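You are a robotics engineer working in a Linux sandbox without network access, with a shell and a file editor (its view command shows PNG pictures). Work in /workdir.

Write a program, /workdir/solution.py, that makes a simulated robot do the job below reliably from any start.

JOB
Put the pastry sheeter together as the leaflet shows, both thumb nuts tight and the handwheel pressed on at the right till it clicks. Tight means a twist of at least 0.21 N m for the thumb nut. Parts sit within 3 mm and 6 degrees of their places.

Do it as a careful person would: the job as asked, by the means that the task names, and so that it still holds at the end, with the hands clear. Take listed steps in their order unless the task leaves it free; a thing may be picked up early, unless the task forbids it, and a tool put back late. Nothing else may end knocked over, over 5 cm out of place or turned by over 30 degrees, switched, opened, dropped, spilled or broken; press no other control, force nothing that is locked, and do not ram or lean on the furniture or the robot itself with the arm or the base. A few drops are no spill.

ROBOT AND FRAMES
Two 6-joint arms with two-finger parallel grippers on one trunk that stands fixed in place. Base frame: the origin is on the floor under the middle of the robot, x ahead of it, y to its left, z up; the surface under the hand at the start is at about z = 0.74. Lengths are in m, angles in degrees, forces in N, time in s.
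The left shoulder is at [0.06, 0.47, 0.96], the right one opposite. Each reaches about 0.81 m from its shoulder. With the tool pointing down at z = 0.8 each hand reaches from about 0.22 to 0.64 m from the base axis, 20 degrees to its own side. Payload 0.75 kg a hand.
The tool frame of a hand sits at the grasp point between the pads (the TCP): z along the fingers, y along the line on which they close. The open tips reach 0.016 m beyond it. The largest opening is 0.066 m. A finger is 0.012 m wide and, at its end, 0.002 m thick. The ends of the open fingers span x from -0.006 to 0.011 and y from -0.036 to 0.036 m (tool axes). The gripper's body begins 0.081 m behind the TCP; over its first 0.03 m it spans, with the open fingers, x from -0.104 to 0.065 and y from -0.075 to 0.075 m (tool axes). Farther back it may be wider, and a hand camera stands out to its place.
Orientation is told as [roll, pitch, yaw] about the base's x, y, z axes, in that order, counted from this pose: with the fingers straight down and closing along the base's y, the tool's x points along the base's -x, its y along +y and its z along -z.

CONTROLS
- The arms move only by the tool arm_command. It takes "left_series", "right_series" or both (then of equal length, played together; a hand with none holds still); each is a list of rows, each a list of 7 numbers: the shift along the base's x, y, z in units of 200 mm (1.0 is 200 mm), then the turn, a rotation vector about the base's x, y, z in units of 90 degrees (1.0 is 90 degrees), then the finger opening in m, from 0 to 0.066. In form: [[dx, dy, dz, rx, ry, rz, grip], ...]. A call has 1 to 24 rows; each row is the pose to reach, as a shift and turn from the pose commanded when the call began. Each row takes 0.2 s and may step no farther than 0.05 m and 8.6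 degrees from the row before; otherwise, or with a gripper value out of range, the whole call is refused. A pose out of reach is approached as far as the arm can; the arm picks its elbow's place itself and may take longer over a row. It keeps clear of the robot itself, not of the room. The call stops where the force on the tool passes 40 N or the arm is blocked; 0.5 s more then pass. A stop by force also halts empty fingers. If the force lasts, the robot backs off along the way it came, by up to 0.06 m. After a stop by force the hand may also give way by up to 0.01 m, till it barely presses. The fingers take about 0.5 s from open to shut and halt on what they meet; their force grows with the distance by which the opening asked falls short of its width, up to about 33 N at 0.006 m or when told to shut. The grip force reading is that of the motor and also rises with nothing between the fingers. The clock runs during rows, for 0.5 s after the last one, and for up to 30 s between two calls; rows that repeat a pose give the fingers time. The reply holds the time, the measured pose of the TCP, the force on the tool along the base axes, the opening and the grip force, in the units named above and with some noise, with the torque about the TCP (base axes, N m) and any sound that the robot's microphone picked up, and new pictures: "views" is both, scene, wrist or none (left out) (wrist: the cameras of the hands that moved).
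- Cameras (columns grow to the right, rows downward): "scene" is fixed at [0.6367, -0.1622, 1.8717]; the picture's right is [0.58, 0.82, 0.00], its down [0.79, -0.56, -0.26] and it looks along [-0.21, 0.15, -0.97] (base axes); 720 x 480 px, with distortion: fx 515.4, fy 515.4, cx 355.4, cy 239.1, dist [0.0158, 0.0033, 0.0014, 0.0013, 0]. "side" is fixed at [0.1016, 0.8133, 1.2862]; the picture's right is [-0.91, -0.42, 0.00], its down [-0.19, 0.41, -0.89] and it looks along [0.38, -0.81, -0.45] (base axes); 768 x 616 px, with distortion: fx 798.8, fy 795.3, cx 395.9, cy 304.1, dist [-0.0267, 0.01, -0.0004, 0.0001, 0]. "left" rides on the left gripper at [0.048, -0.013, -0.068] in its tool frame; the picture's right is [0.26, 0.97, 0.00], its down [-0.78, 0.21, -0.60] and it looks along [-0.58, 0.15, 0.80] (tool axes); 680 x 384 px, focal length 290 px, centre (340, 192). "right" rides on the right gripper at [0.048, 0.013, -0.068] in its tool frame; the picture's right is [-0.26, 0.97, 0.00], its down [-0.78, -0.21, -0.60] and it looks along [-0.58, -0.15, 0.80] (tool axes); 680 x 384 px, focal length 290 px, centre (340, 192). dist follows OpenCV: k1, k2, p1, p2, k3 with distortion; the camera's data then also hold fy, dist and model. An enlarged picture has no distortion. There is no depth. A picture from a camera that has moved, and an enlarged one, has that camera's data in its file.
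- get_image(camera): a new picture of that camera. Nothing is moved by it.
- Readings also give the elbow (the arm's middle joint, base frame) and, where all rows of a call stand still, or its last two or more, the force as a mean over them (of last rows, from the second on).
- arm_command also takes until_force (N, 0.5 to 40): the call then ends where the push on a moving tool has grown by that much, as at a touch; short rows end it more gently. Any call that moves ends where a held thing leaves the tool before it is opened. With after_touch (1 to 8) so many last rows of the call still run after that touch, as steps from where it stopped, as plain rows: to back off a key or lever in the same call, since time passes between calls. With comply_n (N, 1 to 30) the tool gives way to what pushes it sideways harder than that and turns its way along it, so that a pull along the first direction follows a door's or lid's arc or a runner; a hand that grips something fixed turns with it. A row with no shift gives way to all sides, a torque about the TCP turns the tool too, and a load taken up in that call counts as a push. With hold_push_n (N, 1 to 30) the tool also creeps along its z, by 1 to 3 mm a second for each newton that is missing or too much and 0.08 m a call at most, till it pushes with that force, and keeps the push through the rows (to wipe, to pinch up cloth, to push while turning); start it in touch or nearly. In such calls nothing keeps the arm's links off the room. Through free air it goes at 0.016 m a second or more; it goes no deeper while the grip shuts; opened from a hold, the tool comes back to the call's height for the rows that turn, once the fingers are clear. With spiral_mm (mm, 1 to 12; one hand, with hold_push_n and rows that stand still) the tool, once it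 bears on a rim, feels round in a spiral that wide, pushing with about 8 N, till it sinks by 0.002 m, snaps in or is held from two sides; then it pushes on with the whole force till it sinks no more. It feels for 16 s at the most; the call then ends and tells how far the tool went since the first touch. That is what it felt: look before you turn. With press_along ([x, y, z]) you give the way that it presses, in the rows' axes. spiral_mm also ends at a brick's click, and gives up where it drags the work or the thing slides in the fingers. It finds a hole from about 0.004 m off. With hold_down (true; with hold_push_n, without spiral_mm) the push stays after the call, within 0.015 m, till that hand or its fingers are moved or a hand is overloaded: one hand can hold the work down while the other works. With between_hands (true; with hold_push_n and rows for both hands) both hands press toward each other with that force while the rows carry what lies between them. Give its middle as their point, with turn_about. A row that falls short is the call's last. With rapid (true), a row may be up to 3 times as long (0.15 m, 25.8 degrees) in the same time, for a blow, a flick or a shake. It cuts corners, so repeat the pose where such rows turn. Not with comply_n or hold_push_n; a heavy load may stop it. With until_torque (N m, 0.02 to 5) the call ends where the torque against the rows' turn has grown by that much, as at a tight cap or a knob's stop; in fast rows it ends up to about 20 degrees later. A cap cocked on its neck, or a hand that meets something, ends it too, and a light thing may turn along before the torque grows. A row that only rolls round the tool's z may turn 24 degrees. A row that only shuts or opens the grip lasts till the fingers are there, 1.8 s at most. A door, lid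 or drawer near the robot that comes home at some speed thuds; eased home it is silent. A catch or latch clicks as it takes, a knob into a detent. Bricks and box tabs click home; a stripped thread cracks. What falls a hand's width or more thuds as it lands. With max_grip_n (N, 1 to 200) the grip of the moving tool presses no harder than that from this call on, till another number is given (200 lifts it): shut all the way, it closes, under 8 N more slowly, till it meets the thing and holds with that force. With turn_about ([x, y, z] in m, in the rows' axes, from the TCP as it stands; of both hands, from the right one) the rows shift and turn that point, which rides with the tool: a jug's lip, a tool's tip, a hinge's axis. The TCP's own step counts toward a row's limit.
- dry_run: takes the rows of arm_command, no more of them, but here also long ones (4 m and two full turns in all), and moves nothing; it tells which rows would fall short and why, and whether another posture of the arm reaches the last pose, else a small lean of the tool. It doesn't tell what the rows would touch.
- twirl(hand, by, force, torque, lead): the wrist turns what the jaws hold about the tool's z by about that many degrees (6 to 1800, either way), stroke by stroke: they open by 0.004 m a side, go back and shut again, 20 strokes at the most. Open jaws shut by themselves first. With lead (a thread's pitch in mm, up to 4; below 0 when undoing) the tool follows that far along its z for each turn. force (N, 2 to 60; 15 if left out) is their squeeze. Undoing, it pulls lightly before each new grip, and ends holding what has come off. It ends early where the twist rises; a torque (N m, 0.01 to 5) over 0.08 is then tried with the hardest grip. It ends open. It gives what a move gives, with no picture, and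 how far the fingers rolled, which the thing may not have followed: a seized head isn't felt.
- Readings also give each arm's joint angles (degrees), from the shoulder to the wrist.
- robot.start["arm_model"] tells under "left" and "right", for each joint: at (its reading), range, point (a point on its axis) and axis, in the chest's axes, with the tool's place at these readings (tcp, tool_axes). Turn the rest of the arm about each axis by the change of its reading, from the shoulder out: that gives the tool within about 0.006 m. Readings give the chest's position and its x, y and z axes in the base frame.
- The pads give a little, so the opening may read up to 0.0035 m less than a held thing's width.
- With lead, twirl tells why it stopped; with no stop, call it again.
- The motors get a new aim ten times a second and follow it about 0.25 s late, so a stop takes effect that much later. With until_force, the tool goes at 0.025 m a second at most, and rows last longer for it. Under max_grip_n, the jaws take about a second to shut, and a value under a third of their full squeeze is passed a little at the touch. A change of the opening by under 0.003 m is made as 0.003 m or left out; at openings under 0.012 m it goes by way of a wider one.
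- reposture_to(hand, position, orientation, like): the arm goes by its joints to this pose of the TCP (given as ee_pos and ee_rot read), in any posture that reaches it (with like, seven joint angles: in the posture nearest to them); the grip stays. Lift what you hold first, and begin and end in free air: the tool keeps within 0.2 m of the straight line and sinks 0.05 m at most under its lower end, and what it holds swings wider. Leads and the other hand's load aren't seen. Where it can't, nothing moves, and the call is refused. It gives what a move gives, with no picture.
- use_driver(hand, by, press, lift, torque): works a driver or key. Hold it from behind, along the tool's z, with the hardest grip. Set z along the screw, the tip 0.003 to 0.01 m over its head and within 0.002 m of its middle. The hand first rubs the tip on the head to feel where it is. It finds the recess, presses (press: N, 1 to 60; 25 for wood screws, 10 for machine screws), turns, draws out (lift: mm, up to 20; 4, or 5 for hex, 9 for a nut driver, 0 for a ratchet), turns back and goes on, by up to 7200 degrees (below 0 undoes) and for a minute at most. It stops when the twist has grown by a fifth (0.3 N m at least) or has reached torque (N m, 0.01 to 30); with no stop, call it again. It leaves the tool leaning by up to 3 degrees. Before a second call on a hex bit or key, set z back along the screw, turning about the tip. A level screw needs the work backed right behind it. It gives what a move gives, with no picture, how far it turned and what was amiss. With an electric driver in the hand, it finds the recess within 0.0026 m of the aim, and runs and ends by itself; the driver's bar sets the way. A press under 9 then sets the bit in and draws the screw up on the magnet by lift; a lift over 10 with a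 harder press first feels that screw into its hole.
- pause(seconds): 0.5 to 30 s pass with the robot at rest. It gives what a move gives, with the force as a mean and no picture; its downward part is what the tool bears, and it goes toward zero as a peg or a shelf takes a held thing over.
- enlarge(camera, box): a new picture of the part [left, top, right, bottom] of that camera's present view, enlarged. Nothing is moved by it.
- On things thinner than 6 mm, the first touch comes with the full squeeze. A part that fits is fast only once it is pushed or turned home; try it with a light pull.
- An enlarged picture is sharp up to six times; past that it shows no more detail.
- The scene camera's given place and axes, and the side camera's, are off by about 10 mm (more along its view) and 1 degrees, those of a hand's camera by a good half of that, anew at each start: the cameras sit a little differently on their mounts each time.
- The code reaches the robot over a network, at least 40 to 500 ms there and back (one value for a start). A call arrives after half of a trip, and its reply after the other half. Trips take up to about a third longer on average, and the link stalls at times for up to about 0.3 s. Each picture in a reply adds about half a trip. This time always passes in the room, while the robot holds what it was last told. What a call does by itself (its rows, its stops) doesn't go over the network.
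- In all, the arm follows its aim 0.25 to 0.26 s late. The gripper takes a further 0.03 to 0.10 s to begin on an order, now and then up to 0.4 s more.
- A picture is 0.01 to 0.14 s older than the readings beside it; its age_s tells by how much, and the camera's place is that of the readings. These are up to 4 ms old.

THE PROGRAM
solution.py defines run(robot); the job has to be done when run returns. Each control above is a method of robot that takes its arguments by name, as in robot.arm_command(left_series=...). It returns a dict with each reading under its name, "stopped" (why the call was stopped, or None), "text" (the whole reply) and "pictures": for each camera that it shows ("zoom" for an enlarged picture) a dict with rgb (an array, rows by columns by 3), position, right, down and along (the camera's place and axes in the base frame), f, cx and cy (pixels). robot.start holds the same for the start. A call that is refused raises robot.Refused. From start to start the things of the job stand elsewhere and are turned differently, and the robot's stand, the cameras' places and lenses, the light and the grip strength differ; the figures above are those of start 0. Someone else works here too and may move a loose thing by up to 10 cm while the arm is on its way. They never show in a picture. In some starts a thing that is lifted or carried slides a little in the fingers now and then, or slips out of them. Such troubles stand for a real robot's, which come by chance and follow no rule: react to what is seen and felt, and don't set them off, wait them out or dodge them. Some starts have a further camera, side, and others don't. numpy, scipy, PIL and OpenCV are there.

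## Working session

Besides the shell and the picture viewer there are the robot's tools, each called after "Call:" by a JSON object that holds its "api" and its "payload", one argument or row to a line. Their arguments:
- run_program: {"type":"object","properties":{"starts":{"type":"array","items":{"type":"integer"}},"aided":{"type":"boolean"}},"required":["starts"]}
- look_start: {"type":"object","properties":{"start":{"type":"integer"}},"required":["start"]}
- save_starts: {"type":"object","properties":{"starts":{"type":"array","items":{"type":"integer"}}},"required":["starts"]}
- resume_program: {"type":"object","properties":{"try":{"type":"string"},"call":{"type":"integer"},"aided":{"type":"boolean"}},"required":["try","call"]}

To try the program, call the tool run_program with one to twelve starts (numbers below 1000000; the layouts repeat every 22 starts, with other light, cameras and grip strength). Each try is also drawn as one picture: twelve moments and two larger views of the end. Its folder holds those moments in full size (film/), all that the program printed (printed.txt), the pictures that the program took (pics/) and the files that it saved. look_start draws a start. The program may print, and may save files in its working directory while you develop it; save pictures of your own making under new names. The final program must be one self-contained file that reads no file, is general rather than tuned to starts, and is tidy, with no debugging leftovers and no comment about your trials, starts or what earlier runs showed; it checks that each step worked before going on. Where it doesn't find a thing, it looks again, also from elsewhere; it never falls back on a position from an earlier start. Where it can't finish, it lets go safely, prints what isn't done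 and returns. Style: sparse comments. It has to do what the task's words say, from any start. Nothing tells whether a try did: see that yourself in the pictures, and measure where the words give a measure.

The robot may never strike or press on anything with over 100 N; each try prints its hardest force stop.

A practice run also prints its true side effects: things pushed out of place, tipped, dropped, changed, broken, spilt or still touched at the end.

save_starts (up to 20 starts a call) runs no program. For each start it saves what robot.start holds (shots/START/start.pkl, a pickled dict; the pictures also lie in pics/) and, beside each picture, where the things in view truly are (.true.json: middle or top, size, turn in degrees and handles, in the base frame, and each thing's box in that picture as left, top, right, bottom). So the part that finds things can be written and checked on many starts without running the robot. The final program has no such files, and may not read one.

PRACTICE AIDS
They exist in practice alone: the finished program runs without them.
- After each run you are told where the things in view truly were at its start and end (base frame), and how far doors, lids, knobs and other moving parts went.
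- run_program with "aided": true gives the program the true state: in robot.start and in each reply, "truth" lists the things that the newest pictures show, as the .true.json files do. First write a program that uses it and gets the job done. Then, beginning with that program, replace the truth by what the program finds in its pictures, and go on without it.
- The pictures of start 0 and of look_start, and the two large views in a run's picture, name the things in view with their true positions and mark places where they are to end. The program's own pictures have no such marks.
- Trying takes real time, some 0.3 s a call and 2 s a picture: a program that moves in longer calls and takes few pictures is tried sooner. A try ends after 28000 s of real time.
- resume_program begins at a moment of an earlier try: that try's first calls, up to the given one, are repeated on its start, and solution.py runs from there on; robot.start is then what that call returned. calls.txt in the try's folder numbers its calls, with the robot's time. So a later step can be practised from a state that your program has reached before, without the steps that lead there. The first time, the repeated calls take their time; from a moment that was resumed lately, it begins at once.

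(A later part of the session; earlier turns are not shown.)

```bash
cd /workdir; cat src/30_kin.py src/35_hand.py src/40_parts.py src/50_terrain.py
```

```text
# ---------------------------------------------------------------- arm kinematics

DOWN = np.diag([-1.0, 1.0, -1.0])
JOINTS = [0, 1, 3, 4, 5, 6]


def read_pose(reply, side):
    R = Rotation.from_euler('xyz', reply[side + '_ee_rot'], degrees=True).as_matrix()
    return pose(reply[side + '_ee_pos'], R @ DOWN)


class Chain:
    """The joints of one arm as the motors read them, in the base frame."""

    def __init__(self, start, side):
        model = start['arm_model'][side]
        chest = np.array(start['chest position'])
        self.rest = np.array(model['at'])[JOINTS] * DEG
        self.range = np.array(model['range'])[JOINTS] * DEG
        self.points = np.array(model['point'])[JOINTS] + chest
        self.axes = unit(np.array(model['axis'])[JOINTS])
        u, _, vt = np.linalg.svd(np.array(model['tool_axes']).T)
        self.tool = pose(model['tcp'] + chest, u @ vt)

    def forward(self, q):
        """The tool's pose, and a point on and the direction of each joint's axis."""
        R, p = np.eye(3), np.zeros(3)
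        points, axes = np.empty((6, 3)), np.empty((6, 3))
        for i in range(6):
            points[i], axes[i] = R @ self.points[i] + p, R @ self.axes[i]
            R = turn(axes[i] * (q[i] - self.rest[i])) @ R
            p = points[i] - R @ self.points[i]
        return pose(p, R) @ self.tool, points, axes

    def jacobian(self, q):
        T, points, axes = self.forward(q)
        return T, np.hstack([np.cross(axes, T[:3, 3] - points), axes]).T

    def solve(self, T, q):
        """Joint angles near q that reach T, or None."""
        q = np.array(q, float)
        for _ in range(25):
            at, J = self.jacobian(q)
            error = np.r_[T[:3, 3] - at[:3, 3], cv2.Rodrigues(T[:3, :3] @ at[:3, :3].T)[0].ravel()]
            if norm(error) < 2e-4:
                return q
            step = np.linalg.solve(J.T @ J + 2e-5 * np.eye(6), J.T @ error)
            q += step * min(1, 0.5 / np.abs(step).max())
        return None

    def postures(self, poses):
        """Elbow-up joint angles for many poses at once, with the elbow's bend; 0 is out of reach."""
        upright, points, axes = self.forward(np.zeros(6))
        signs = np.sign(axes[np.arange(6), [2, 1, 1, 2, 1, 2]])
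        upper, fore = points[2] - points[1], norm(points[4] - points[2])
        R = poses[:, :3, :3] @ upright[:3, :3].T
        wrist = poses[:, :3, 3] - R @ (upright[:3, 3] - points[4]) - points[1]
        heading = np.arctan2(wrist[:, 1], wrist[:, 0])
        bend = np.arccos(np.clip(((wrist ** 2).sum(1) - upper @ upper - fore ** 2) / (2 * norm(upper) * fore), -1, 1))
        slope = (np.arctan2(norm(wrist[:, :2], axis=1), wrist[:, 2])
                 - np.arctan2(fore * np.sin(bend), norm(upper) + fore * np.cos(bend)))
        crook = np.arctan2(upper[0], upper[2])
        W = Rotation.from_euler('ZY', np.c_[heading, slope + bend]).as_matrix().transpose(0, 2, 1) @ R
        return signs * np.c_[heading, slope - crook, bend + crook, np.arctan2(W[:, 1, 2], W[:, 0, 2]),
                             np.arccos(np.clip(W[:, 2, 2], -1, 1)), np.arctan2(W[:, 2, 1], -W[:, 2, 0])], bend

    def slack(self, q):
        """How far the nearest joint is from its limit."""
        return np.minimum(q - self.range[:, 0], self.range[:, 1] - q).min(-1)


class Calibration:
    """Maps an arm's readings to the world: a base pose, joint offsets and the camera's mount."""

    SPREAD = np.r_[0.03, 0.03, 0.004, np.array([0.4, 0.4, 2.0]) * DEG,
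                   np.full(6, 2 * DEG), np.full(3, 0.004), np.full(3, 0.6 * DEG)]

    def __init__(self, chain, base, mount):
        self.chain, self.base0, self.mount0 = chain, base, mount
        self.sightings = []
        self.covariance = np.diag(self.SPREAD ** 2)
        self._use(np.zeros(18))

    def _use(self, x):
        self.x, self.bias = x, x[6:12]
        self.base, self.mount = moved(self.base0, x[:6], np.zeros(3)), moved(self.mount0, x[12:])

    def tool(self, q):
        return self.base @ self.chain.forward(q + self.bias)[0]

    def camera(self, q):
        return self.tool(q) @ self.mount

    def joints(self, T, q):
        """The readings near q at which the tool truly is at T, or None."""
        q = self.chain.solve(inv(self.base) @ T, q + self.bias)
        return None if q is None else q - self.bias

    def _slopes(self, q):
        T, points, axes = self.chain.forward(q + self.bias)
        T, points, axes = self.base @ T, apply(self.base, points), axes @ self.base[:3, :3].T
        C = T @ self.mount
        base = np.eye(6)
        base[:3, 3:] = np.cross(np.eye(3), C[:3, 3] - self.x[:3]).T
        joints = np.hstack([np.cross(axes, C[:3, 3] - points), axes]).T
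        return C, np.hstack([base, joints, np.kron(np.eye(2), T[:3, :3])])

    def doubt(self, q):
        """Covariance of the camera's predicted pose."""
        J = self._slopes(q)[1]
        return J @ self.covariance @ J.T + np.diag(np.repeat([0.4 * MM, 0.06 * DEG], 3) ** 2)

    def learn(self, q, located):
        floor = np.diag(np.repeat([0.3 * MM, 0.04 * DEG], 3) ** 2)
        self.sightings.append((q, located.T, np.linalg.inv(4 * np.linalg.inv(located.information) + floor)))
        for _ in range(3):
            H, b = np.diag(self.SPREAD ** -2.0), -self.x / self.SPREAD ** 2
            for q, T, W in self.sightings:
                C, J = self._slopes(q)
                r = offset(T, C)
                W = W / (1 + r @ W @ r / 100) if len(self.sightings) > 6 else W
                H, b = H + J.T @ W @ J, b + J.T @ W @ r
            self.covariance = np.linalg.inv(H)
            self._use(self.x + self.covariance @ b)


# ---------------------------------------------------------------- the gripper's shape

WIDE = 0.066
TIP = np.array([3, 0, 15]) * MM
FINGER = [(16, -2.2, 8.2, 0, 1.5), (-34, -21.5, 21, 5.3, 24.3), (-47, -26.5, 27, 6.6, 27.8),
          (-58, -28, 27.5, 7.8, 27.8), (-74, -19.5, 19.5, 8, 27.8)]


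def skin(solids, spacing):
    """Points spread over the surfaces of convex solids."""
    points = []
    for corners in solids:
        for a, b, c in corners[ConvexHull(corners).simplices]:
            n = int(max(norm(b - a), norm(c - a), norm(c - b)) / spacing * 1.5) + 1
            i, j = np.nonzero(np.add.outer(np.arange(n + 1), np.arange(n + 1)) <= n)
            points.append(a + np.outer(i / n, b - a) + np.outer(j / n, c - a))
    points = np.vstack(list(solids) + points)
    return points[np.sort(np.unique(np.round(points / spacing), axis=0, return_index=True)[1])]


def finger_corners(sections):
    return np.array([(x, y, z) for z, x0, x1, y0, y1 in sections for x in (x0, x1) for y in (y0, y1)]) * MM


def palm_points():
    def slab(outline, half):
        return np.array([(x, y, z) for x, z in outline for y in (-half, half)]) * MM

    return skin([slab([(-21, -74), (21, -74), (29, -92), (20, -103), (-21, -103)], 76),
                 slab([(-104, -95), (-120, -123), (-79, -141), (-66, -114)], 22),
                 slab([(-42, -87), (-70, -114), (-70, -135), (15, -135), (15, -87)], 18),
                 slab([(20, -85), (48, -71), (61, -83), (52, -93), (20, -93)], 25),
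                 slab([(-40, -135), (40, -135), (40, -215), (-40, -215)], 32)], 9 * MM)


FINGER_POINTS = np.vstack([skin([finger_corners(FINGER[:2])], 2.8 * MM),
                           skin([finger_corners(FINGER[1:])], 6 * MM)])
PALM_POINTS = palm_points()


def hand_points(opening):
    finger = FINGER_POINTS + Y * opening / 2
    return np.vstack([finger, finger * [1, -1, 1], PALM_POINTS])


HAND_CORNERS = hand_points(0.02)[ConvexHull(hand_points(0.02)).vertices]


def finger_shape(opening):
    s = Shape()
    corners = (finger_corners(FINGER) + Y * opening / 2) / MM
    s.solid(corners)
    s.solid(corners * [1, -1, 1])
    return s.done()


# ---------------------------------------------------------------- the kit

SIDES = (-1, 1)
BENCH = -15 * MM
MAT_X, MAT_Y = (-207, 138), (-428, 428)


def at(x, y, z, R=None):
    return pose(np.array([x, y, z]) * MM, R)


def spins(axis, count):
    return [pose(R=turn(axis * 2 * np.pi * k / count)) for k in range(count)]


def frame_shape():
    s = Shape().box((-85, 85), (-100, 100), (3, 15), 1.7)
    for i, j in itertools.product(SIDES, SIDES):
        s.lathe((62 * i, 78 * j, 0), Z, [(15, 7), (75.1, 7)])
        s.lathe((62 * i, 78 * j, 0), Z, [(75.1, 3.5), (84, 3.5), (87, 1.2)], rings=[0])
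        s.prism(1, (78.1 * j, 91.9 * j), [(12.1 * i, 15), (29.9 * i, 15), (29.9 * i, 134.9),
                                          (13.8 * i, 134.9), (12.1 * i, 131.7)])
        s.box((23.8 * i, 27.1 * i), (30.2 * j, 59.8 * j), (15, 20.7))
    for j in SIDES:
        s.box((-12.1, 12.1), (78.1 * j, 91.9 * j), (15, 40))
        s.lathe((-21 * j, 85 * j, 0), Z, [(134.9, 3.85), (153.6, 3.85), (155.1, 2.9)], rings=[0, 2])
        s.box((-33.4, -29.9), (73.1 * j, 80.5 * j), (90, 130))
        s.box((-42.3, -38.4), (73.1 * j, 84.4 * j), (90, 124))
        s.box((-38.4, -29.9), (80.5 * j, 84.4 * j), (90, 126))
        s.box((-38.4, -33.4), (73.1 * j, 80.5 * j), (90, 94))
    return s.done()


def holder_shape():
    s = Shape()
    for i, j in itertools.product(SIDES, SIDES):
        for x in (10, 90):
            s.solid(list(itertools.product((x + 6.5 * i, x + 10.5 * i), (287 + 83 * j, 293 + 83 * j), (0, 26))))
        s.solid(list(itertools.product((-170 + 2 * i, -170 + 6 * i), (55 * j - 6, 55 * j + 6), (0, 13))))
        s.solid(list(itertools.product((-168, -127), (-190 + 8 * j, -190 + 12 * j), (0, 15))))
        s.solid(list(itertools.product((-147.5 + 24 * i, -147.5 + 34 * i), (-198, -182), (0, 10))))
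    for y in (-300, -375):
        s.solid(list(itertools.product((-163, -157), (y - 3, y + 3), (0, 9))))
    s.solid(list(itertools.product((-100, -49), (205, 375), (0, 7.5))))
    return s.done()


def block_shape(height, notch=None):
    s = Shape(0.35)
    solid = notch or height
    for ends, w in (((-10.35, -7.5), 16.95), ((-7.5, 7.5), 11.5), ((7.5, 10.35), 16.95)):
        s.prism(1, ends, [(x * i, z) for i in SIDES for x, z in ((w - 1.7, 0), (w, 2.3), (w, solid))])
        for i in SIDES if notch else ():
            s.prism(1, ends, [(6.5 * i, notch), (w * i, notch), (w * i, height),
                              (8.35 * i, height), (6.5 * i, height - 3.1)])
    return s.done()


def roller_shape(spline):
    s = Shape().lathe((0, 0, 0), Y, [(-73.4, 16.8), (-71.5, 19), (71.5, 19), (73.4, 16.8)])
    for j in SIDES:
        s.lathe((0, 0, 0), Y * j, [(73.4, 5.95), (99.9, 5.95)])
    if spline:
        s.lathe((0, 0, 0), -Y, [(99.9, 4.2), (112, 4.2), (116, 2.5)], rings=[2])
    return s.done()


def table_shape():
    s = Shape().box((-27.9, 27.9), (-65.9, 65.9), (10, 12.5))
    for i in SIDES:
        s.box((-27.9, 27.9), (63.4 * i, 65.9 * i), (12.5, 23))
        s.box((24.6 * i, 27 * i), (-60.4, 60.4), (0, 10))
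        s.box((-11.8, 11.8), (65.9 * i, 88.8 * i), (10, 12.5)).ring((0, 78 * i, 12.5), Z, 4.3)
    return s.done()


def pan_shape():
    s = Shape()
    s.solid(list(itertools.product((-19.8, 19.8), (-72.4, 72.4), (0, 2))))
    for i in SIDES:
        s.box((19.8 * i, 22.4 * i), (-71.5, 71.5), (0, 16), 0.2)
        s.box((-19, 19), (72.4 * i, 74.8 * i), (0, 16), 0.2)
    return s.done()


def bridge_shape():
    s = Shape().box((-30, 30), (-96, 96), (0, 5.8)).box((-7, 7), (-34.8, 34.8), (5.8, 27.7), 2.8)
    return s.ring((-21, 85, 5.8), Z, 4.55).ring((21, -85, 5.8), Z, 4.55).done()


def nut_shape():
    s = Shape(0.35, 0.45).lathe((0, 0, 0), Z, [(0, 8), (6, 8)])
    s.lathe((0, 0, 0), Z, [(6, 13.9), (6.6, 14.4), (17.4, 14.4), (18, 13.9)], rings=[0, 3])
    return s.ring((0, 0, 18), Z, 4.25).ring((0, 0, 0), Z, 4.8).done()


def wheel_shape():
    s = Shape().lathe((0, 0, 0), Y, [(-7, 35), (-4, 38), (4, 38), (7, 35)])
    s.lathe((0, 0, 0), Y, [(7, 11), (15, 11)], rings=[1])
    s.lathe((31, 0, 0), Y, [(-32, 3.7), (-28, 5.8), (-20, 5.8), (-7, 3.5)], rings=[0])
    s.ring((0, 7, 0), Y, 29).ring((0, -7, 0), Y, 29).ring((0, -7.1, 0), Y, 11)
    return s.ring((0, 15, 0), Y, 5.95).done()


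FRAME = Body(frame_shape(), pose(), 'frame')
MAT = Body(Shape(2).box(MAT_X, MAT_Y, (-15, 0), 2).done(), pose(), 'mat')
HOLDERS = Body(holder_shape(), pose(), 'holders', 1.5 * MM)
LEAFLET = Body(Shape().prism(1, (-340, 260), [(168, -15), (340, -15), (340, 225), (262, 225)]).done(), pose(), 'leaflet')


class Kind:
    """A kind of part. twins leave it looking the same; downs are the ways it can lie."""

    def __init__(self, name, colour, shape, twins, downs, holder=None, weight=0.3):
        self.name, self.colour, self.shape, self.twins = name, colour, shape, np.array(twins)
        self.holder, self.weight = holder, weight
        self.skin = skin(shape.corners, 2.5 * MM)
        self.small = shape.radius < 0.035
        self.rests = []
        for down in downs:
            R = swing(unit(down), -Z)
            low = (shape.vertices @ R.T)[:, 2].min()
            self.rests.append(pose(-R @ shape.centre * [1, 1, 0] - low * Z, R))
        self.grasps = []

    def likeness(self, A, B):
        """The twin of pose A that is turned least from B, and that angle."""
        twins = A @ self.twins
        cosines = (np.einsum('nij,ij->n', twins[:, :3, :3], B[:3, :3]) - 1) / 2
        return twins[cosines.argmax()], np.arccos(min(cosines.max(), 1))

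    def headings(self, rest, count):
        """The rest turned about the vertical in count steps, without those that look the same."""
        poses = []
        for spin in spins(Z, count):
            if not poses or self.likeness(spin @ rest, poses[0])[1] > np.pi / count:
                poses.append(spin @ rest)
            else:
                break
        return poses

    def pinch(self, closing, width, places, tilts, depth=0.0, cost=0.0, down=-Z):
        """Adds grasps whose fingertips reach depth past one of the places."""
        for point, tilt, flip in itertools.product(places, tilts, SIDES):
            y, z = closing * flip, turn(closing * tilt * DEG) @ down
            x = np.cross(y, z)
            T = at(*(np.array(point) + (depth - 16) * z - 3 * x), np.column_stack([x, y, z]))
            points = hand_points((width + 5) * MM)
            if self.shape.distance(apply(T, np.vstack([points, points[::2] - 0.012 * Z]))).min() > 0.8 * MM:
                self.grasps.append(Grasp(T, width * MM, cost + 15 * norm(np.array(point) * MM - self.shape.centre)))
        return self


class Part(Body):
    def __init__(self, kind, T):
        super().__init__(kind.shape, T, kind.name)
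        self.kind, self.seat, self.failures = kind, None, {}


class Grasp:
    def __init__(self, T, width, cost):
        self.T, self.width, self.cost = T, width, cost


def make_kinds():
    around, leaning, halves = range(-180, 180, 15), range(-60, 61, 15), spins(Z, 2)
    kinds = []
    for name, colour, height, notch, levels in (('lower bearing', 'warm', 26.7, 14.3, (9,)),
                                                ('gap block', 'green', 41, 28.5, (13, 22)),
                                                ('top block', 'black', 26.8, None, (11, 17))):
        block = Kind(name, colour, block_shape(height, notch), halves, (-Z, Y, X, Z))
        block.pinch(Y, 20.7, [(x, 0, z) for x in (-5, 0, 5) for z in levels], around)
        kinds.append(block.pinch(X, 33.9, [(0, 9, height * share) for share in (0.45, 0.7)], around, 3.5, cost=0.5))
    steel = Kind('steel roller', 'steel', roller_shape(True), spins(Y, 24), [-Z], at(10, 290, 22.6))
    wood = Kind('wooden roller', 'warm', roller_shape(False),
                [a @ b for a in spins(Y, 24) for b in halves], [-Z], at(90, 290, 22.6))
    for roller, ahead in ((steel, 12), (wood, 25)):
        places = [(0, y, 0) for y in (-ahead, 0, ahead)]
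        kinds.append(roller.pinch(X, 37, places, leaning, 8).pinch(X, 37.5, places, leaning, 4, cost=1))
    table = Kind('dough table', 'steel', table_shape(), halves, (-Z, Z, X))
    table.pinch(X, 55.5, [(0, y, 8) for y in (0, -20, -40)], around, 2)
    for tilt in range(-60, 61, 10):
        table.pinch(Y, 2.5, [(x, -64.65, 14 + 5.2 * abs(np.sin(tilt * DEG))) for x in (-20, 0, 20)],
                    [tilt], cost=1)
    table.pinch(X, 23.6, [(0, -77, 11.2)], range(20, 66, 5), 3.5, cost=2)
    pan = Kind('flour pan', 'warm', pan_shape(), halves, (-Z, Z, X))
    pan.pinch(X, 44.8, [(0, y, 9) for y in (0, -15, -30, -45)], around, 2.5)
    pan.pinch(X, 2.6, [(21.1, y, 8) for y in (-30, 0, 30)], leaning, cost=1)
    guard = Kind('finger guard', 'warm', Shape().box((-1.55, 1.55), (-79.6, 79.6), (-22.5, 22.5), 0.5).done(),
                 [a @ b for a in spins(Y, 2) for b in halves], [X], at(-170, 0, 22.5))
    guard.pinch(X, 3.1, [(0, y, z) for y in (0, -25) for z in (4, 10)], leaning)
    bridge = Kind('bridge plate', 'steel', bridge_shape(), halves, [-Z], at(-74.5, 290, 8.5))
    bridge.pinch(X, 14, [(0, y, 13) for y in (0, -14)], leaning)
    nut = Kind('thumb nut', 'warm', nut_shape(), spins(Z, 24), (-Z, X, Z))
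    nut.pinch(Y, 28.5, [(0, 0, 12)], range(-70, 71, 10), 3.5)
    nut.pinch(Y, 28.5, [(0, 0, 9)], range(-180, 180, 10), 3, cost=0.5)
    wheel = Kind('handwheel', 'warm', wheel_shape(), [pose()], [(0, 1, -0.33), (-0.38, -1, 0)],
                 at(-147.6, -190, 38.2))
    for tilt in around:
        wheel.pinch(Y, 14, [turn(Y * tilt * DEG) @ Z * 31], [tilt], 2)
    return {kind.name: kind for kind in kinds + [table, pan, guard, bridge, nut, wheel]}


class Seat:
    """A place in the sheeter.

    A part goes in along way, meets its guides entry before the end and may slide the last drop."""

    def __init__(self, kind, label, T, entry, drop=0.0, way=-Z, turns=None):
        self.kind, self.label, self.T = kind, label, T
        self.entry, self.drop, self.way = entry * MM, drop * MM, way
        self.turns = kind.twins if turns is None else np.array(turns)

    def awkwardness(self, poses):
        """The cost of letting the part go in poses that lean away from the seat's."""
        axis = self.T[:3, :3].T @ self.way
        upright = self.kind.holder is None
        return upright * (np.arccos(np.minimum(poses[:, :3, :3] @ axis @ self.way, 1)) / (7 * DEG)) ** 2


def make_seats(kinds):
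    def pair(name, z, entry, drop):
        return [Seat(kinds[name], f'{side} {name}', at(0, 85 * j, z), entry, drop)
                for side, j in (('left', 1), ('right', -1))]

    def single(name, T, *rest):
        return Seat(kinds[name], name, T, *rest)

    rocked = [moved(pose(), np.r_[0, 0, 0, Y * a * DEG], np.sign(a) * 22.4 * MM * X) for a in (0, -7, 7, -14, 14)]
    return [single('flour pan', at(0, 0, 15), 6, 0, -Z, [r @ t for r in rocked for t in spins(Z, 2)]),
            *pair('lower bearing', 40, 95, 18),
            single('steel roller', at(0, 0, 60.3), 25, 6),
            *pair('gap block', 66.7, 68, 18),
            single('wooden roller', at(0, 0, 101.2), 25, 6),
            *pair('top block', 107.7, 27, 12),
            Seat(kinds['dough table'], 'back dough table', at(62, 0, 65.1), 12, 6),
            Seat(kinds['dough table'], 'front dough table', at(-62, 0, 65.1), 12, 6),
            single('finger guard', at(-35.9, 0, 116.5), 36, 12),
            single('bridge plate', at(0, 0, 135), 20, 6),
            Seat(kinds['thumb nut'], 'left thumb nut', at(-21, 85, 140.8), 14.3),
            Seat(kinds['thumb nut'], 'right thumb nut', at(21, -85, 140.8), 14.3),
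            single('handwheel', at(0, -115, 60.3), 16, 9, Y, spins(Y, 24))]


# ---------------------------------------------------------------- free space

MARGINS = np.array([1, 2.5, 5, 10]) * MM
CORNER, CELLS = np.array([-330, -760]), np.array([760, 1520])


def relief(body):
    """The body's heights on a millimetre grid, grown by each margin, and the grid's first cell."""
    key = body.T.tobytes()
    if body.relief is None or body.relief[0] != key:
        def cells(points, border):
            xy = apply(body.T, points)[:, :2] / MM - CORNER
            return [np.clip(v, 0, CELLS).astype(int) for v in (xy.min(0) - border, xy.max(0) + border + 1)]

        low, high = cells(body.shape.vertices, 12)
        height = np.full(np.maximum(high - low, 1), -1, np.float32)
        for planes, corners in zip(body.shape.planes, body.shape.corners):
            a, b = cells(corners, 1)
            n = planes[:, :3] @ body.T[:3, :3].T
            rise = np.where(np.abs(n[:, 2]) < 1e-5, 1e-5, n[:, 2])
            xy = (np.mgrid[a[0]:b[0], a[1]:b[1]].transpose(1, 2, 0) + CORNER) * MM
            z = -(xy @ n[:, :2].T + planes[:, 3] - n @ body.T[:3, 3]) / rise
            top, bottom = z[..., rise > 0].min(-1), z[..., rise < 0].max(-1)
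            patch = height[a[0] - low[0]:b[0] - low[0], a[1] - low[1]:b[1] - low[1]]
            np.maximum(patch, np.where(top >= bottom, top, -1), out=patch)
        grown = []
        for margin in MARGINS:
            r = np.arange(-int(margin / MM), int(margin / MM) + 1)
            disc = (np.hypot(*np.meshgrid(r, r)) <= margin / MM).astype(np.uint8)
            grown.append(cv2.dilate(height, disc) + np.float32(margin))
        body.relief = key, low, np.array(grown)[:, :high[0] - low[0], :high[1] - low[1]]
    return body.relief[1:]


class Terrain:
    """What stands on the bench, as seen from straight above."""

    def __init__(self, bodies):
        self.heights = np.empty((len(MARGINS), *CELLS), np.float32)
        self.heights[:] = (BENCH + MARGINS)[:, None, None]
        for body in bodies:
            (i, j), grown = relief(body)
            patch = self.heights[:, i:i + grown.shape[1], j:j + grown.shape[2]]
            np.maximum(patch, grown, out=patch)

    def headroom(self, points):
        """For each margin, how far the lowest of the points is above the obstacles."""
        i, j = np.clip(points[..., :2] / MM - CORNER + 0.5, 0, CELLS - 1).astype(int).reshape(-1, 2).T
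        return (points[..., 2].ravel() - self.heights[:, i, j]).min(1)

    def clearance(self, points):
        """The number of margins by which the points are clear."""
        return int((self.headroom(points) >= 0).sum())
```

```bash
cd /workdir; cat src/60_arm.py src/70_find.py
```

```text
# ---------------------------------------------------------------- one arm

class Trouble(Exception):
    """A step did not go as planned."""


class Arm:
    """Moves the tool to world poses, making up for the sag and dead band of each joint."""

    BAND = np.array([0.19, 0.5, 0.41, 0.15, 0.22, 0.2]) * DEG
    JITTER = np.array([0.1, 0.15, 0.22, 0.15, 0.19, 0.19]) * DEG
    DROOP = np.array([0, 0.185, 0.102, 0.75, 0.4, 0]) * DEG
    YIELD = np.array([1.0, 0.6, 0.8, 4.0, 2.5, 4.0]) * DEG
    PARKED = np.array([-30, -40, 130, 0, 65, 0]) * DEG

    def __init__(self, robot, side, base):
        start = robot.start
        self.robot, self.side, self.chain = robot, side, Chain(start, side)
        self.nominal = inv(read_pose(start, side)) @ camera_pose(start['pictures'][side])
        self.model = Calibration(self.chain, base, self.nominal)
        self._read(start)
        self.aim, self.grip, self.squeeze = self.q.copy(), WIDE, 200
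        self.sag, self.band = np.zeros((2, 6))
        self.unsure = np.array([np.eye(2) * (0.5 * j) ** 2 for j in self.JITTER])
        self.fix, self.load, self.width = np.eye(4), None, 0

    def _read(self, reply):
        q = np.array(reply[self.side + '_joint angles'])[JOINTS] * DEG
        finer = self.chain.solve(read_pose(reply, self.side), q)
        self.q = q if finer is None or np.abs(finer - q).max() > 2 * DEG else finer
        self.opening, self.reply = reply[self.side + '_opening'], reply

    @property
    def tool(self):
        return self.fix @ self.model.tool(self.q)

    @property
    def parked(self):
        return np.abs(self.q - self.PARKED).max() < 8 * DEG

    def postures(self, poses):
        """Readings for many tool poses, and the cost of working in each; inf where it can't."""
        q, bend = self.chain.postures(inv(self.fix @ self.model.base) @ poses)
        q = q - self.model.bias
        strain = np.array([(55 - bend / DEG) / 20, (30 - q[:, 4] / DEG) / 12, (np.abs(q[:, 3]) / DEG - 70) / 30,
                           (20 - self.chain.slack(q) / DEG) / 10, (bend / DEG - 115) / 10])
        able = (bend > 15 * DEG) & (q[:, 4] > 10 * DEG) & (np.abs(q[:, 3]) < 125 * DEG) \
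            & (self.chain.slack(q) > 4 * DEG)
        return q, np.where(able, (np.maximum(strain, 0) ** 2).sum(0), np.inf)

    def forearm(self, T):
        """Points under the forearm when the tool is at T."""
        wrist, shoulder = apply(T, -0.2 * Z), apply(self.model.base, self.chain.points[1])
        beside = 0.03 * unit(np.cross(Z, shoulder - wrist))
        line = wrist + np.outer(np.arange(0, 0.3, 0.012), unit(shoulder - wrist)) - 0.035 * Z
        return np.vstack([line - beside, line, line + beside])

    def outline(self, T, opening):
        """Points all over the hand, its load and the forearm."""
        points = [apply(T, hand_points(opening)), self.forearm(T)]
        if self.load:
            points.append(apply(T @ self.load.T, self.load.kind.skin))
        return np.vstack(points)

    def send(self, aims, grips, **options):
        """Plays commanded joint angles and openings, a row each."""
        aims, grips = list(aims), list(grips)
        while aims:
            origin, steps = self.chain.forward(self.aim)[0], [np.zeros(6)]
            for q in aims[:24]:
                step = offset(self.chain.forward(q)[0], origin)
                if norm(step[3:] - steps[-1][3:]) > 8.4 * DEG and len(steps) > 1:
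                    break
                steps.append(step)
            rows = [[*map(float, s[:3] / 0.2), *map(float, s[3:] / (90 * DEG)), float(np.clip(g, 0, WIDE))]
                    for s, g in zip(steps[1:], grips)]
            self._read(self.robot.arm_command(**{self.side + '_series': rows}, **options))
            self.aim, self.grip = aims[len(rows) - 1], grips[len(rows) - 1]
            aims, grips = aims[len(rows):], grips[len(rows):]
            if self.reply['stopped']:
                self.aim = self.q.copy()
                raise Trouble(f'the {self.side} arm was stopped: {self.reply["stopped"]}')

    def synchronise(self):
        """Makes the robot's commanded pose known again; rows are steps from it."""
        self.aim = self.q - self.play(self.q)[0]
        T = self.chain.forward(self.aim)[0]
        angles = Rotation.from_matrix(T[:3, :3] @ DOWN).as_euler('xyz', degrees=True)
        like = np.insert(self.aim / DEG, 2, 0)
        self._read(self.robot.reposture_to(hand=self.side, position=T[:3, 3].tolist(),
                                           orientation=angles.tolist(), like=like.tolist()))

    def play(self, q):
        """How far the joints hang from their commands in this posture, and their dead bands."""
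        T, points, axes = self.chain.forward(q)

        def torque(place, weight, joints):
            return (axes * np.cross(place - points, -weight * Z)).sum(1) * (np.arange(6) < joints)

        own = (torque(0.35 * points[1] + 0.65 * points[2], 7.7, 2) + torque((points[2] + points[4]) / 2, 7.3, 3)
               + torque(apply(T, -0.135 * Z), 8.8, 5))
        load = torque(apply(T @ self.load.T, self.load.shape.centre), self.load.kind.weight, 6) if self.load else 0
        drag = 0.08 * DEG * np.abs(own + load) * (np.arange(6) == 1)
        return self.sag + self.DROOP * own + self.YIELD * load, self.band + self.BAND + drag

    def leads(self, path, pace):
        """The commands that pull the joints along a path of readings, and the way each last moved."""
        aims, ways = [self.aim], None
        for a, b in zip(path, path[1:]):
            way = np.sign(b - a) * (np.abs(b - a) > 0.35 * self.JITTER)
            if ways is None or (way != ways).any():
                sag, band = self.play(a)
                aims += self._divide(aims[-1], a - sag + 0.8 * way * band, 0.04)
            sag, band = self.play(b)
            aims += self._divide(aims[-1], b - sag + way * band, pace)
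            ways = way
        return aims[1:], ways

    def _divide(self, a, b, pace):
        poses = [self.chain.forward(q)[0] for q in np.linspace(a, b, 5)]
        steps = np.array([offset(B, A) for A, B in zip(poses, poses[1:])])
        rows = 4 * max(norm(steps[:, :3], axis=1).max() / pace, norm(steps[:, 3:], axis=1).max() / (7.8 * DEG))
        return list(np.linspace(a, b, int(rows) + 2)[1:])

    def follow(self, path, pace, grip=None, free=True):
        """Goes through the readings in path; a free move, with no contact, teaches the friction model."""
        before, last = self.q, path[-2] if len(path) > 1 else self.q
        aims, ways = self.leads([self.q, *path], pace)
        self.send(aims, [self.grip if grip is None else grip] * len(aims))
        moves(self, before, path, aims, ways, free) #DBG
        if free:
            self._learn(ways * ((path[-1] - last) * ways > 2 * self.JITTER), np.abs(self.q - before).max())

    def _learn(self, ways, travel):
        self.unsure += (min(travel / (60 * DEG), 1) * 0.25 + 0.05) ** 2 * self.JITTER[:, None, None] ** 2 * np.eye(2)
        sag, band = self.play(self.q)
        surprises = np.clip(self.q - self.aim - sag + ways * band, -3 * self.JITTER, 3 * self.JITTER)
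        for i in np.flatnonzero(ways):
            h = np.array([1, -ways[i]])
            gain = self.unsure[i] @ h / (h @ self.unsure[i] @ h + self.JITTER[i] ** 2)
            self.sag[i] += gain[0] * surprises[i]
            self.band[i] = np.clip(self.band[i] + gain[1] * surprises[i], -0.5 * self.BAND[i], self.BAND[i])
            self.unsure[i] -= np.outer(gain, h @ self.unsure[i])

    def trace(self, poses):
        """Readings along straight lines from the tool through the poses."""
        path, last = [self.q], self.tool
        for T in poses:
            step = offset(T, last)
            count = int(max(norm(step[:3]) / 0.02, norm(step[3:]) / (7 * DEG))) + 1
            for share in np.arange(1, count + 1) / count:
                q = self.model.joints(inv(self.fix) @ moved(last, step * share), path[-1])
                if q is None or self.chain.slack(q) < 2 * DEG or np.abs(q - path[-1]).max() > 40 * DEG:
                    raise Trouble(f'the {self.side} arm cannot go straight there')
                path.append(q)
            last = T
        return path[1:]

    def line(self, *poses, pace=0.011, grip=None, free=True):
        self.follow(self.trace(poses), pace, grip, free)

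    def reach(self, T, tolerance, tries=3, grip=None):
        """Goes straight to T through free air and corrects until it is within tolerance."""
        for _ in range(tries):
            error = offset(T, self.tool)
            if norm(error[:3]) + 0.03 * norm(error[3:]) < tolerance and grip in (None, self.grip):
                break
            self.line(T, grip=grip)
        return norm(offset(T, self.tool)[:3])

    def travel(self, goal, terrain, grip=None):
        """Swings to the readings goal, rising at the shoulder as far as the obstacles ask."""
        self.fix = np.eye(4)
        opening = max(self.opening, grip or 0)
        up = -np.eye(6)[1] * DEG
        count = int(np.abs(goal - self.q).max() / (2.5 * DEG)) + 3
        shares, lifts = np.linspace(0, 1, count), np.zeros(count)
        for k, share in enumerate(shares):
            q = self.q + share * (goal - self.q)
            spare = min(0.012, 0.02 * np.abs(goal - self.q).max() * min(share, 1 - share) / (6 * DEG) - 0.008)
            while terrain.headroom(self.outline(self.model.tool(q + lifts[k] * up), opening))[-1] < spare:
                lifts[k] += 1.5
                if lifts[k] > 60:
                    raise Trouble(f'no free way for the {self.side} arm')
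        lifts = np.maximum(lifts, np.maximum(np.r_[lifts[1:], 0], np.r_[0, lifts[:-1]]))
        ramps = np.array([(a, b) for a in range(0, 64, 1) for b in range(0, 64, 1)])
        fits = (ramps[:, :1] + np.outer(ramps[:, 1] - ramps[:, 0], shares) >= lifts).all(1)
        first, last = min(ramps[fits], key=lambda r: r @ r)
        path = [self.q + first * up] * (2 if first else 0) + [goal + last * up] * (2 if last else 0)
        self.follow(path + [goal], 0.04, grip)

    def go(self, T, terrain, grip=None):
        self.fix = np.eye(4)
        q, cost = self.postures(T[None])
        if np.isinf(cost[0]):
            raise Trouble(f'out of reach for the {self.side} arm')
        self.travel(self.model.joints(T, q[0]) if cost[0] < 1 else q[0], terrain, grip)

    def set_grip(self, opening, squeeze=None):
        options = {}
        if squeeze not in (None, self.squeeze):
            self.squeeze, options = squeeze, {'max_grip_n': squeeze}
        self.send([self.aim] * 2, [opening] * 2, **options)

    def take(self, load, width):
        """Notes what the fingers hold: a part with its pose in the tool's frame, or None."""
        self.load, self.width = load, width
        self.unsure[:, 0, 0] += (0.4 * self.JITTER) ** 2

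    def load_box(self):
        """World points of the held part, as far as it is near the fingers."""
        points = apply(self.load.T, self.load.kind.skin)
        return apply(self.tool, points[norm(points - TIP, axis=1) < 0.06])

    def riders(self):
        back = inv(self.model.mount)
        bodies = [Body(finger_shape(self.opening), back, 'fingers', 1.5 * MM)]
        return bodies + ([Body(self.load.shape, back @ self.load.T, 'load', 1.5 * MM)] if self.load else [])

    def shoot(self, *targets):
        """A picture from the hand, and a closer one of each group of world points."""
        picture = self.robot.get_image(camera=self.side)['pictures'][self.side]
        q = self.chain.solve(camera_pose(picture) @ inv(self.nominal), self.q)
        self.q = self.q if q is None else q
        shot = Shot(self.tool @ self.model.mount, [View(picture)], self.riders())
        for points in targets:
            shot.views += close_up(self.robot, self.side, shot, points)
        return shot

    def sight(self, shot, landmarks, others, fresh=False):
        """Finds the camera among the landmarks, and corrects the arm's model by it."""
        shot.T = self.model.camera(self.q)
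        doubt = self.model.doubt(self.q)
        slopes = lever(shot.T, np.zeros(3))[:3]
        wrong = np.sqrt(np.linalg.eigvalsh(slopes @ doubt @ slopes.T)[-1])
        prior = np.linalg.inv(doubt * 1.5 + np.diag(np.repeat([1.0 * MM, 0.3 * DEG], 3) ** 2))
        if wrong > 2 * MM or fresh:
            located = search(shot, [shot], landmarks, others, prior, np.clip(wrong / 6, 1.5 * MM, 4 * MM))
        else:
            located = fit(shot, [shot], landmarks, others, 2.5 * MM, prior)
        log(f'  sight {self.side} wrong {wrong/MM:.1f} score {located.score:.2f} n {located.count}', #DBG
            offset(shot.T, self.model.camera(self.q)) / UNITS) #DBG
        keep('sight', shot, landmarks, others) #DBG
        if located.score < 0.4 or located.count < 40:
            shot.T = self.tool @ self.model.mount
            return False
        if not self.load:
            self.model.learn(self.q, located)
        self.fix = shot.T @ inv(self.model.camera(self.q))
        return True


def close_up(robot, camera, shot, points):
    """An enlarged view that shows the world points, unless it would show hardly more detail."""
    wide = shot.views[0]
    uv = np.clip(wide.project(apply(inv(shot.T), points)), 0, wide.size)
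    share = max(((np.ptp(uv, axis=0) + 24) / wide.size).max(), 0.2)
    if share > 0.7:
        return []
    half = share * wide.size / 2
    centre = np.clip((uv.min(0) + uv.max(0)) / 2, half, wide.size - half)
    box = [int(round(v)) for v in (*(centre - half), *(centre + half))]
    return [View(robot.enlarge(camera=camera, box=box)['pictures']['zoom'])]


# ---------------------------------------------------------------- finding things

MAT_TOP = 0.755


def plan_view(shot, view, xs, ys, z):
    """The picture as a map of the level z, with rows along xs, and which of its cells are in view."""
    grid = np.stack(np.broadcast_arrays(xs[:, None], ys[None], z), -1)
    C = apply(inv(shot.T), grid)
    uv = view.project(C).astype(np.float32)
    return cv2.remap(view.rgb, uv, None, cv2.INTER_LINEAR).astype(np.float32), view.contains(uv) & (C[..., 2] > 0)


def find_mat(shot):
    """The world's pose in the frame of shot, whose z is the base's, from the blue of the mat."""
    cell = 5 * MM
    xs, ys = np.arange(-0.1, 1.1, cell), np.arange(-0.9, 0.9, cell)
    image, seen = plan_view(shot, shot.views[0], xs, ys, MAT_TOP)
    bright = image.min(2)
    white = np.median(image[seen & (bright >= np.percentile(bright[seen], 80))], axis=0)
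    r, g, b = ((image + 8) / white).transpose(2, 0, 1)
    blue = (b > 1.3 * r) & (b > 1.08 * g) & (b > 0.25)
    votes = (seen * (blue - 0.6 * (~blue & (b > 0.55)) - 0.1 * ~blue)).astype(np.float32)
    size = tuple(round((high - low) * MM / cell) | 1 for low, high in (MAT_Y, MAT_X))
    best = 0, None
    for angle in np.arange(-60, 61):
        M = cv2.getRotationMatrix2D((len(ys) / 2, len(xs) / 2), angle, 1)
        level = cv2.warpAffine(votes, M, votes.shape[::-1], flags=cv2.WARP_INVERSE_MAP | cv2.INTER_LINEAR)
        _, share, _, (j, i) = cv2.minMaxLoc(cv2.blur(level, size, borderType=cv2.BORDER_CONSTANT))
        if share > best[0]:
            y, x = M @ [j, i, 1] * cell + [ys[0], xs[0]]
            best = share, pose([x, y, MAT_TOP], turn(Z * angle * DEG)) @ at(-np.mean(MAT_X), 0, 0)
    return best[1] if best[0] > 0.1 else None


def locate_scene(shot, others=()):
    """Settles a fixed camera whose pose is off by a little, mostly by a turn about itself."""
    prior = hinged(shot.T, np.zeros(3), stiffness([6 * MM, 6 * MM, 12 * MM], 1.0 * DEG, shot.T[:3, :3]))
    return search(shot, [shot], [FRAME, MAT], others, prior, 5 * MM, 1500)


def beyond_mat(point):
    """How far a point lies outside the mat, and the way out over that edge."""
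    gaps = np.r_[MAT_X[0] * MM - point[0], point[0] - MAT_X[1] * MM, MAT_Y[0] * MM - point[1], point[1] - MAT_Y[1] * MM]
    return gaps.max(), (-X, X, -Y, Y)[gaps.argmax()]


def settle(kind, T):
    """How a part that is level with the mat at T may come to lie: on it, off it or over its edge."""
    centre, corners = apply(T, kind.shape.centre), apply(T, kind.shape.vertices)
    gap, out = beyond_mat(centre)
    feet = (corners[corners[:, 2] < 1.5 * MM] - centre) @ out + gap
    poses = [T] if gap < 7 * MM else []
    if gap > -5 * MM and feet.min() < 0 and feet.max() > 17 * MM:
        tip = np.cross(Z, out) * np.arcsin(-BENCH / feet.max())
        poses.append(moved(T, np.r_[0, 0, 0, tip], (centre - gap * out) * [1, 1, 0]))
    if gap > -3 * MM and feet.min() > -14 * MM or not poses:
        poses.append(moved(T, BENCH * Z))
    return poses


def resting(part, shift, angle, rise=1.0 * MM):
    """What is known of the pose of a part that lies somewhere about here."""
    level = np.abs(part.T[2, :3]).max() > np.cos(3 * DEG) or part.kind.holder is not None
    rise, lean = (rise, 1.0 * DEG) if level else (4 * MM, 8 * DEG)
    return stiffness([shift, shift, rise], [lean, lean, angle])


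def colours(rgb, white):
    """Which pixels could belong to the mat, and which to parts of each colour."""
    r, g, b = np.moveaxis((rgb.astype(np.float32) + 6) / (white + 6), -1, 0)
    warmth, value = np.log(r / b), np.maximum(np.maximum(r, g), b)
    green = g > 1.12 * np.maximum(r, b)
    mat = (warmth < -0.24) & ~green
    grey = ~mat & ~green & (warmth < 0.25)
    return {'mat': mat, 'green': green, 'warm': ~mat & ~green & ~grey, 'steel': grey,
            'black': grey & (value < 0.6), 'glare': grey & (value > 0.7)}


def whiteness(shot):
    """The colour of the bench and the sheeter's pale frame in this shot."""
    image, seen = plan_view(shot, shot.views[0], np.arange(-0.22, 0.3, 0.005), np.arange(-0.6, 0.6, 0.005), BENCH)
    pixels = image[seen]
    if len(pixels) < 50:
        return np.full(3, 200.0)
    grey = pixels[np.ptp(pixels, axis=1) < 0.22 * pixels.max(1) + 1]
    if len(grey) < 50:
        return np.full(3, 200.0)
    return np.maximum(np.median(grey[grey.min(1) >= np.percentile(grey.min(1), 70)], axis=0), 110)


def silhouette(size, project, bodies):
    mask = np.zeros(size, np.uint8)
    for body in bodies:
        for corners in body.shape.corners:
            uv = np.clip(project(apply(body.T, corners)), -3000, 3000)
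            cv2.fillConvexPoly(mask, cv2.convexHull(np.round(uv).astype(np.int32)), 1)
    return mask


def tint(shot, part, others):
    """The share of the part's outline in the shot that has its colour, less that of a rim around it."""
    back = inv(shot.T)
    centre = apply(back, part.centre)
    view = max(shot.views, key=lambda v: v.f * v.contains(v.project(centre)))
    step = max(int(0.5 * MM * view.f / max(centre[2], 0.02)), 1)
    rgb = cv2.blur(view.rgb, (3, 3))[::step, ::step]

    def mask(bodies):
        return silhouette(rgb.shape[:2], lambda P: view.project(apply(back, P)) / step, bodies)

    front = [b for b in list(others) + shot.covers() if b is not part and norm(b.centre - part.centre) < 0.3
             and apply(back, apply(b.T, b.shape.vertices))[:, 2].min() > 0]
    own, free = mask([part]), mask(front) == 0
    width = 2 * max(int(3 * MM * view.f / max(centre[2], 0.02) / step), 2) + 1
    rim = cv2.dilate(own, np.ones((width, width), np.uint8)) > cv2.dilate(own, np.ones((3, 3), np.uint8))
    inside, around = rgb[(own > 0) & free], rgb[rim & free]
    if min(len(inside), len(around)) < 10:
        return 0.7
    classes = colours(inside, whiteness(shot))
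    like = classes[part.kind.colour]
    if part.kind.colour == 'warm' and beyond_mat(part.centre)[0] < 0:
        like = like | classes['glare']
    if part.kind.colour == 'black':
        like = classes['steel'] & ~classes['glare']
    shaded = inside.max(1) < 0.6 * np.percentile(around.max(1), 75)
    share = min((like | shaded).mean(), 3 * like.mean() + (part.kind.colour in ('black', 'steel')))
    if part.kind.colour != 'steel' and like.any():
        usual = np.median(inside[like], axis=0) + 8
        ratio = np.log((around + 8.0) / usual)
        share -= ((np.abs(ratio.mean(1)) < 0.3) & (np.ptp(ratio, axis=1) < 0.14)).mean()
    return np.clip(1.2 * share, 0, 1)


def guesses(shot, kind, place, radius, count):
    """The count poses for each way of lying, within radius of place, that best match the edges."""
    back, eye = inv(shot.T), shot.T[:3, 3]
    centre = apply(back, place)
    view = max(shot.views, key=lambda v: v.f * v.contains(v.project(centre)))
    one = Shot(shot.T, [view], shot.riders)
    grain = max(1.0 * MM if kind.small else 1.8 * MM, radius / 50)
    k = int(np.clip(np.round(np.log2(grain * view.f / max(centre[2], 0.02))), 0, 4))
    span = int(np.clip(radius * view.f / max(centre[2], 0.02) / 2 ** k, 2, 70))
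    maps = np.pad(view.closeness(k), ((0, 0), (span, span), (span, span)), constant_values=0.15)
    windows = np.lib.stride_tricks.sliding_window_view(maps, (2 * span + 1,) * 2, (1, 2))
    chosen = []
    for rest in kind.rests:
        found = []
        for heading in kind.headings(rest, 24 if kind.small else 72):
            T = settle(kind, pose(place * [1, 1, 0]) @ heading)[0]
            P, t = one.visible(view, Body(kind.shape, T), (), 2 ** k * (2.5 if kind.small else 4))
            if len(P) < 12:
                continue
            uv = view.project(apply(back, P))
            tangent = view.project(apply(back, P + 1e-4 * t)) - uv
            b = np.round(np.arctan2(-tangent[:, 0], tangent[:, 1]) * 8 / np.pi).astype(int) % 8
            u, v = (uv / 2 ** k + 1.5).astype(int).T
            _, top, _, peak = cv2.minMaxLoc(windows[b, v, u].mean(0))
            middle = apply(T, kind.shape.centre)
            ray = shot.T[:3, :3] @ view.rays(view.project(apply(back, middle)) + (np.array(peak) - span) * 2 ** k)
            found.append(((top - 0.2) * len(P) ** 0.3, heading, ray / min(ray[2], -0.05)))
        taken = []
        for rate, heading, ray in sorted(found, key=lambda f: -f[0]):
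            if len(taken) < count and all(kind.likeness(heading, other)[1] > 17 * DEG for other in taken):
                taken.append(heading)
                height = apply(heading, kind.shape.centre)[2] - eye[2]
                for T in settle(kind, pose((eye + ray * height) * [1, 1, 0]) @ heading):
                    chosen.append((rate, moved(T, ray * [1, 1, 0] * (apply(T, kind.shape.centre)[2] - eye[2] - height))))
    return [T for rate, T in chosen if rate > 0.55 * max(c[0] for c in chosen)]


def appraise(shot, part, located, others):
    """The merit of a fitted part, from 0 to 1, and its rank among rival explanations."""
    merit = 0 if clashes(part, others) else located.score * tint(shot, part, others)
    usual = 1 if part.T[2, 2] > 0.8 or part.kind.holder is not None else 0.95 if part.kind.small else 0.75
    floating = beyond_mat(part.centre)[0] > 2.5 * MM and apply(part.T, part.shape.vertices)[:, 2].min() > -6 * MM
    return merit, merit * located.count ** 0.15 * usual * (0.88 if floating else 1)


def identify(shot, kind, place, radius, others):
    """The best explanation of the shot by a part of this kind near place: rank, merit and part."""
    best = 0, 0, None
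    for T in guesses(shot, kind, place, radius, 3 if kind.small else 2):
        part = Part(kind, T)
        near = [b for b in others if norm(b.centre - part.centre) < b.shape.radius + 0.2]
        prior = resting(part, 2 * MM, (6 if kind.small else 2.5) * DEG)
        merit, rank = appraise(shot, part, search(part, [shot], [part], near, prior, 0.8 * MM, 600, 1, 4), near)
        if rank > best[0]:
            best = rank, merit, part
    return best


def clashes(part, others):
    points = apply(part.T, part.kind.skin[::3])
    return any((other.distance(points) < -1 * MM).mean() > 0.04 for other in others
               if other is not part and other is not HOLDERS
               and norm(other.centre - part.centre) < other.shape.radius + part.shape.radius)


def patches(shot, kind, known):
    """Places where the shot shows the kind's colour and nothing known, the likeliest first."""
    cell, level = 2 * MM, 8 * MM
    xs, ys = np.arange(-0.24, 0.28, cell), np.arange(-0.68, 0.68, cell)
    image, seen = plan_view(shot, shot.views[0], xs, ys, level)
    eye = shot.T[:3, 3]

    def project(P):
        P = eye + (P - eye) * (level - eye[2]) / np.minimum(P[:, 2:] - eye[2], -0.01)
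        return (P[:, 1::-1] - [ys[0], xs[0]]) / cell

    hidden = cv2.dilate(silhouette(seen.shape, project, known + shot.covers()), np.ones((3, 3), np.uint8))
    hidden[np.ix_(xs > 0.19, (ys > -0.3) & (ys < 0.22))] = 1
    on_mat = cv2.erode(silhouette(seen.shape, project, [MAT]), np.ones((7, 7), np.uint8)) > 0
    classes = colours(image, whiteness(shot))
    like = {'steel': classes['steel'] & on_mat, 'warm': classes['warm'] | classes['glare'] & on_mat}
    like = (like.get(kind.colour, classes[kind.colour]) & seen & (hidden == 0)).astype(np.float32)
    if kind.small:
        response = cv2.blur(like, (11, 11)) - 1.3 * cv2.blur(like, (35, 35))
    else:
        response = cv2.GaussianBlur(like, (0, 0), 11) - 0.3 * cv2.blur(like, (101, 101))
    response[xs < -0.228] = 0
    while True:
        _, top, _, (j, i) = cv2.minMaxLoc(response)
        if top < 0.15:
            return
        yield np.array([xs[i], ys[j], level]), top
        cv2.circle(response, (j, i), 12 if kind.small else 28, 0, -1)
```

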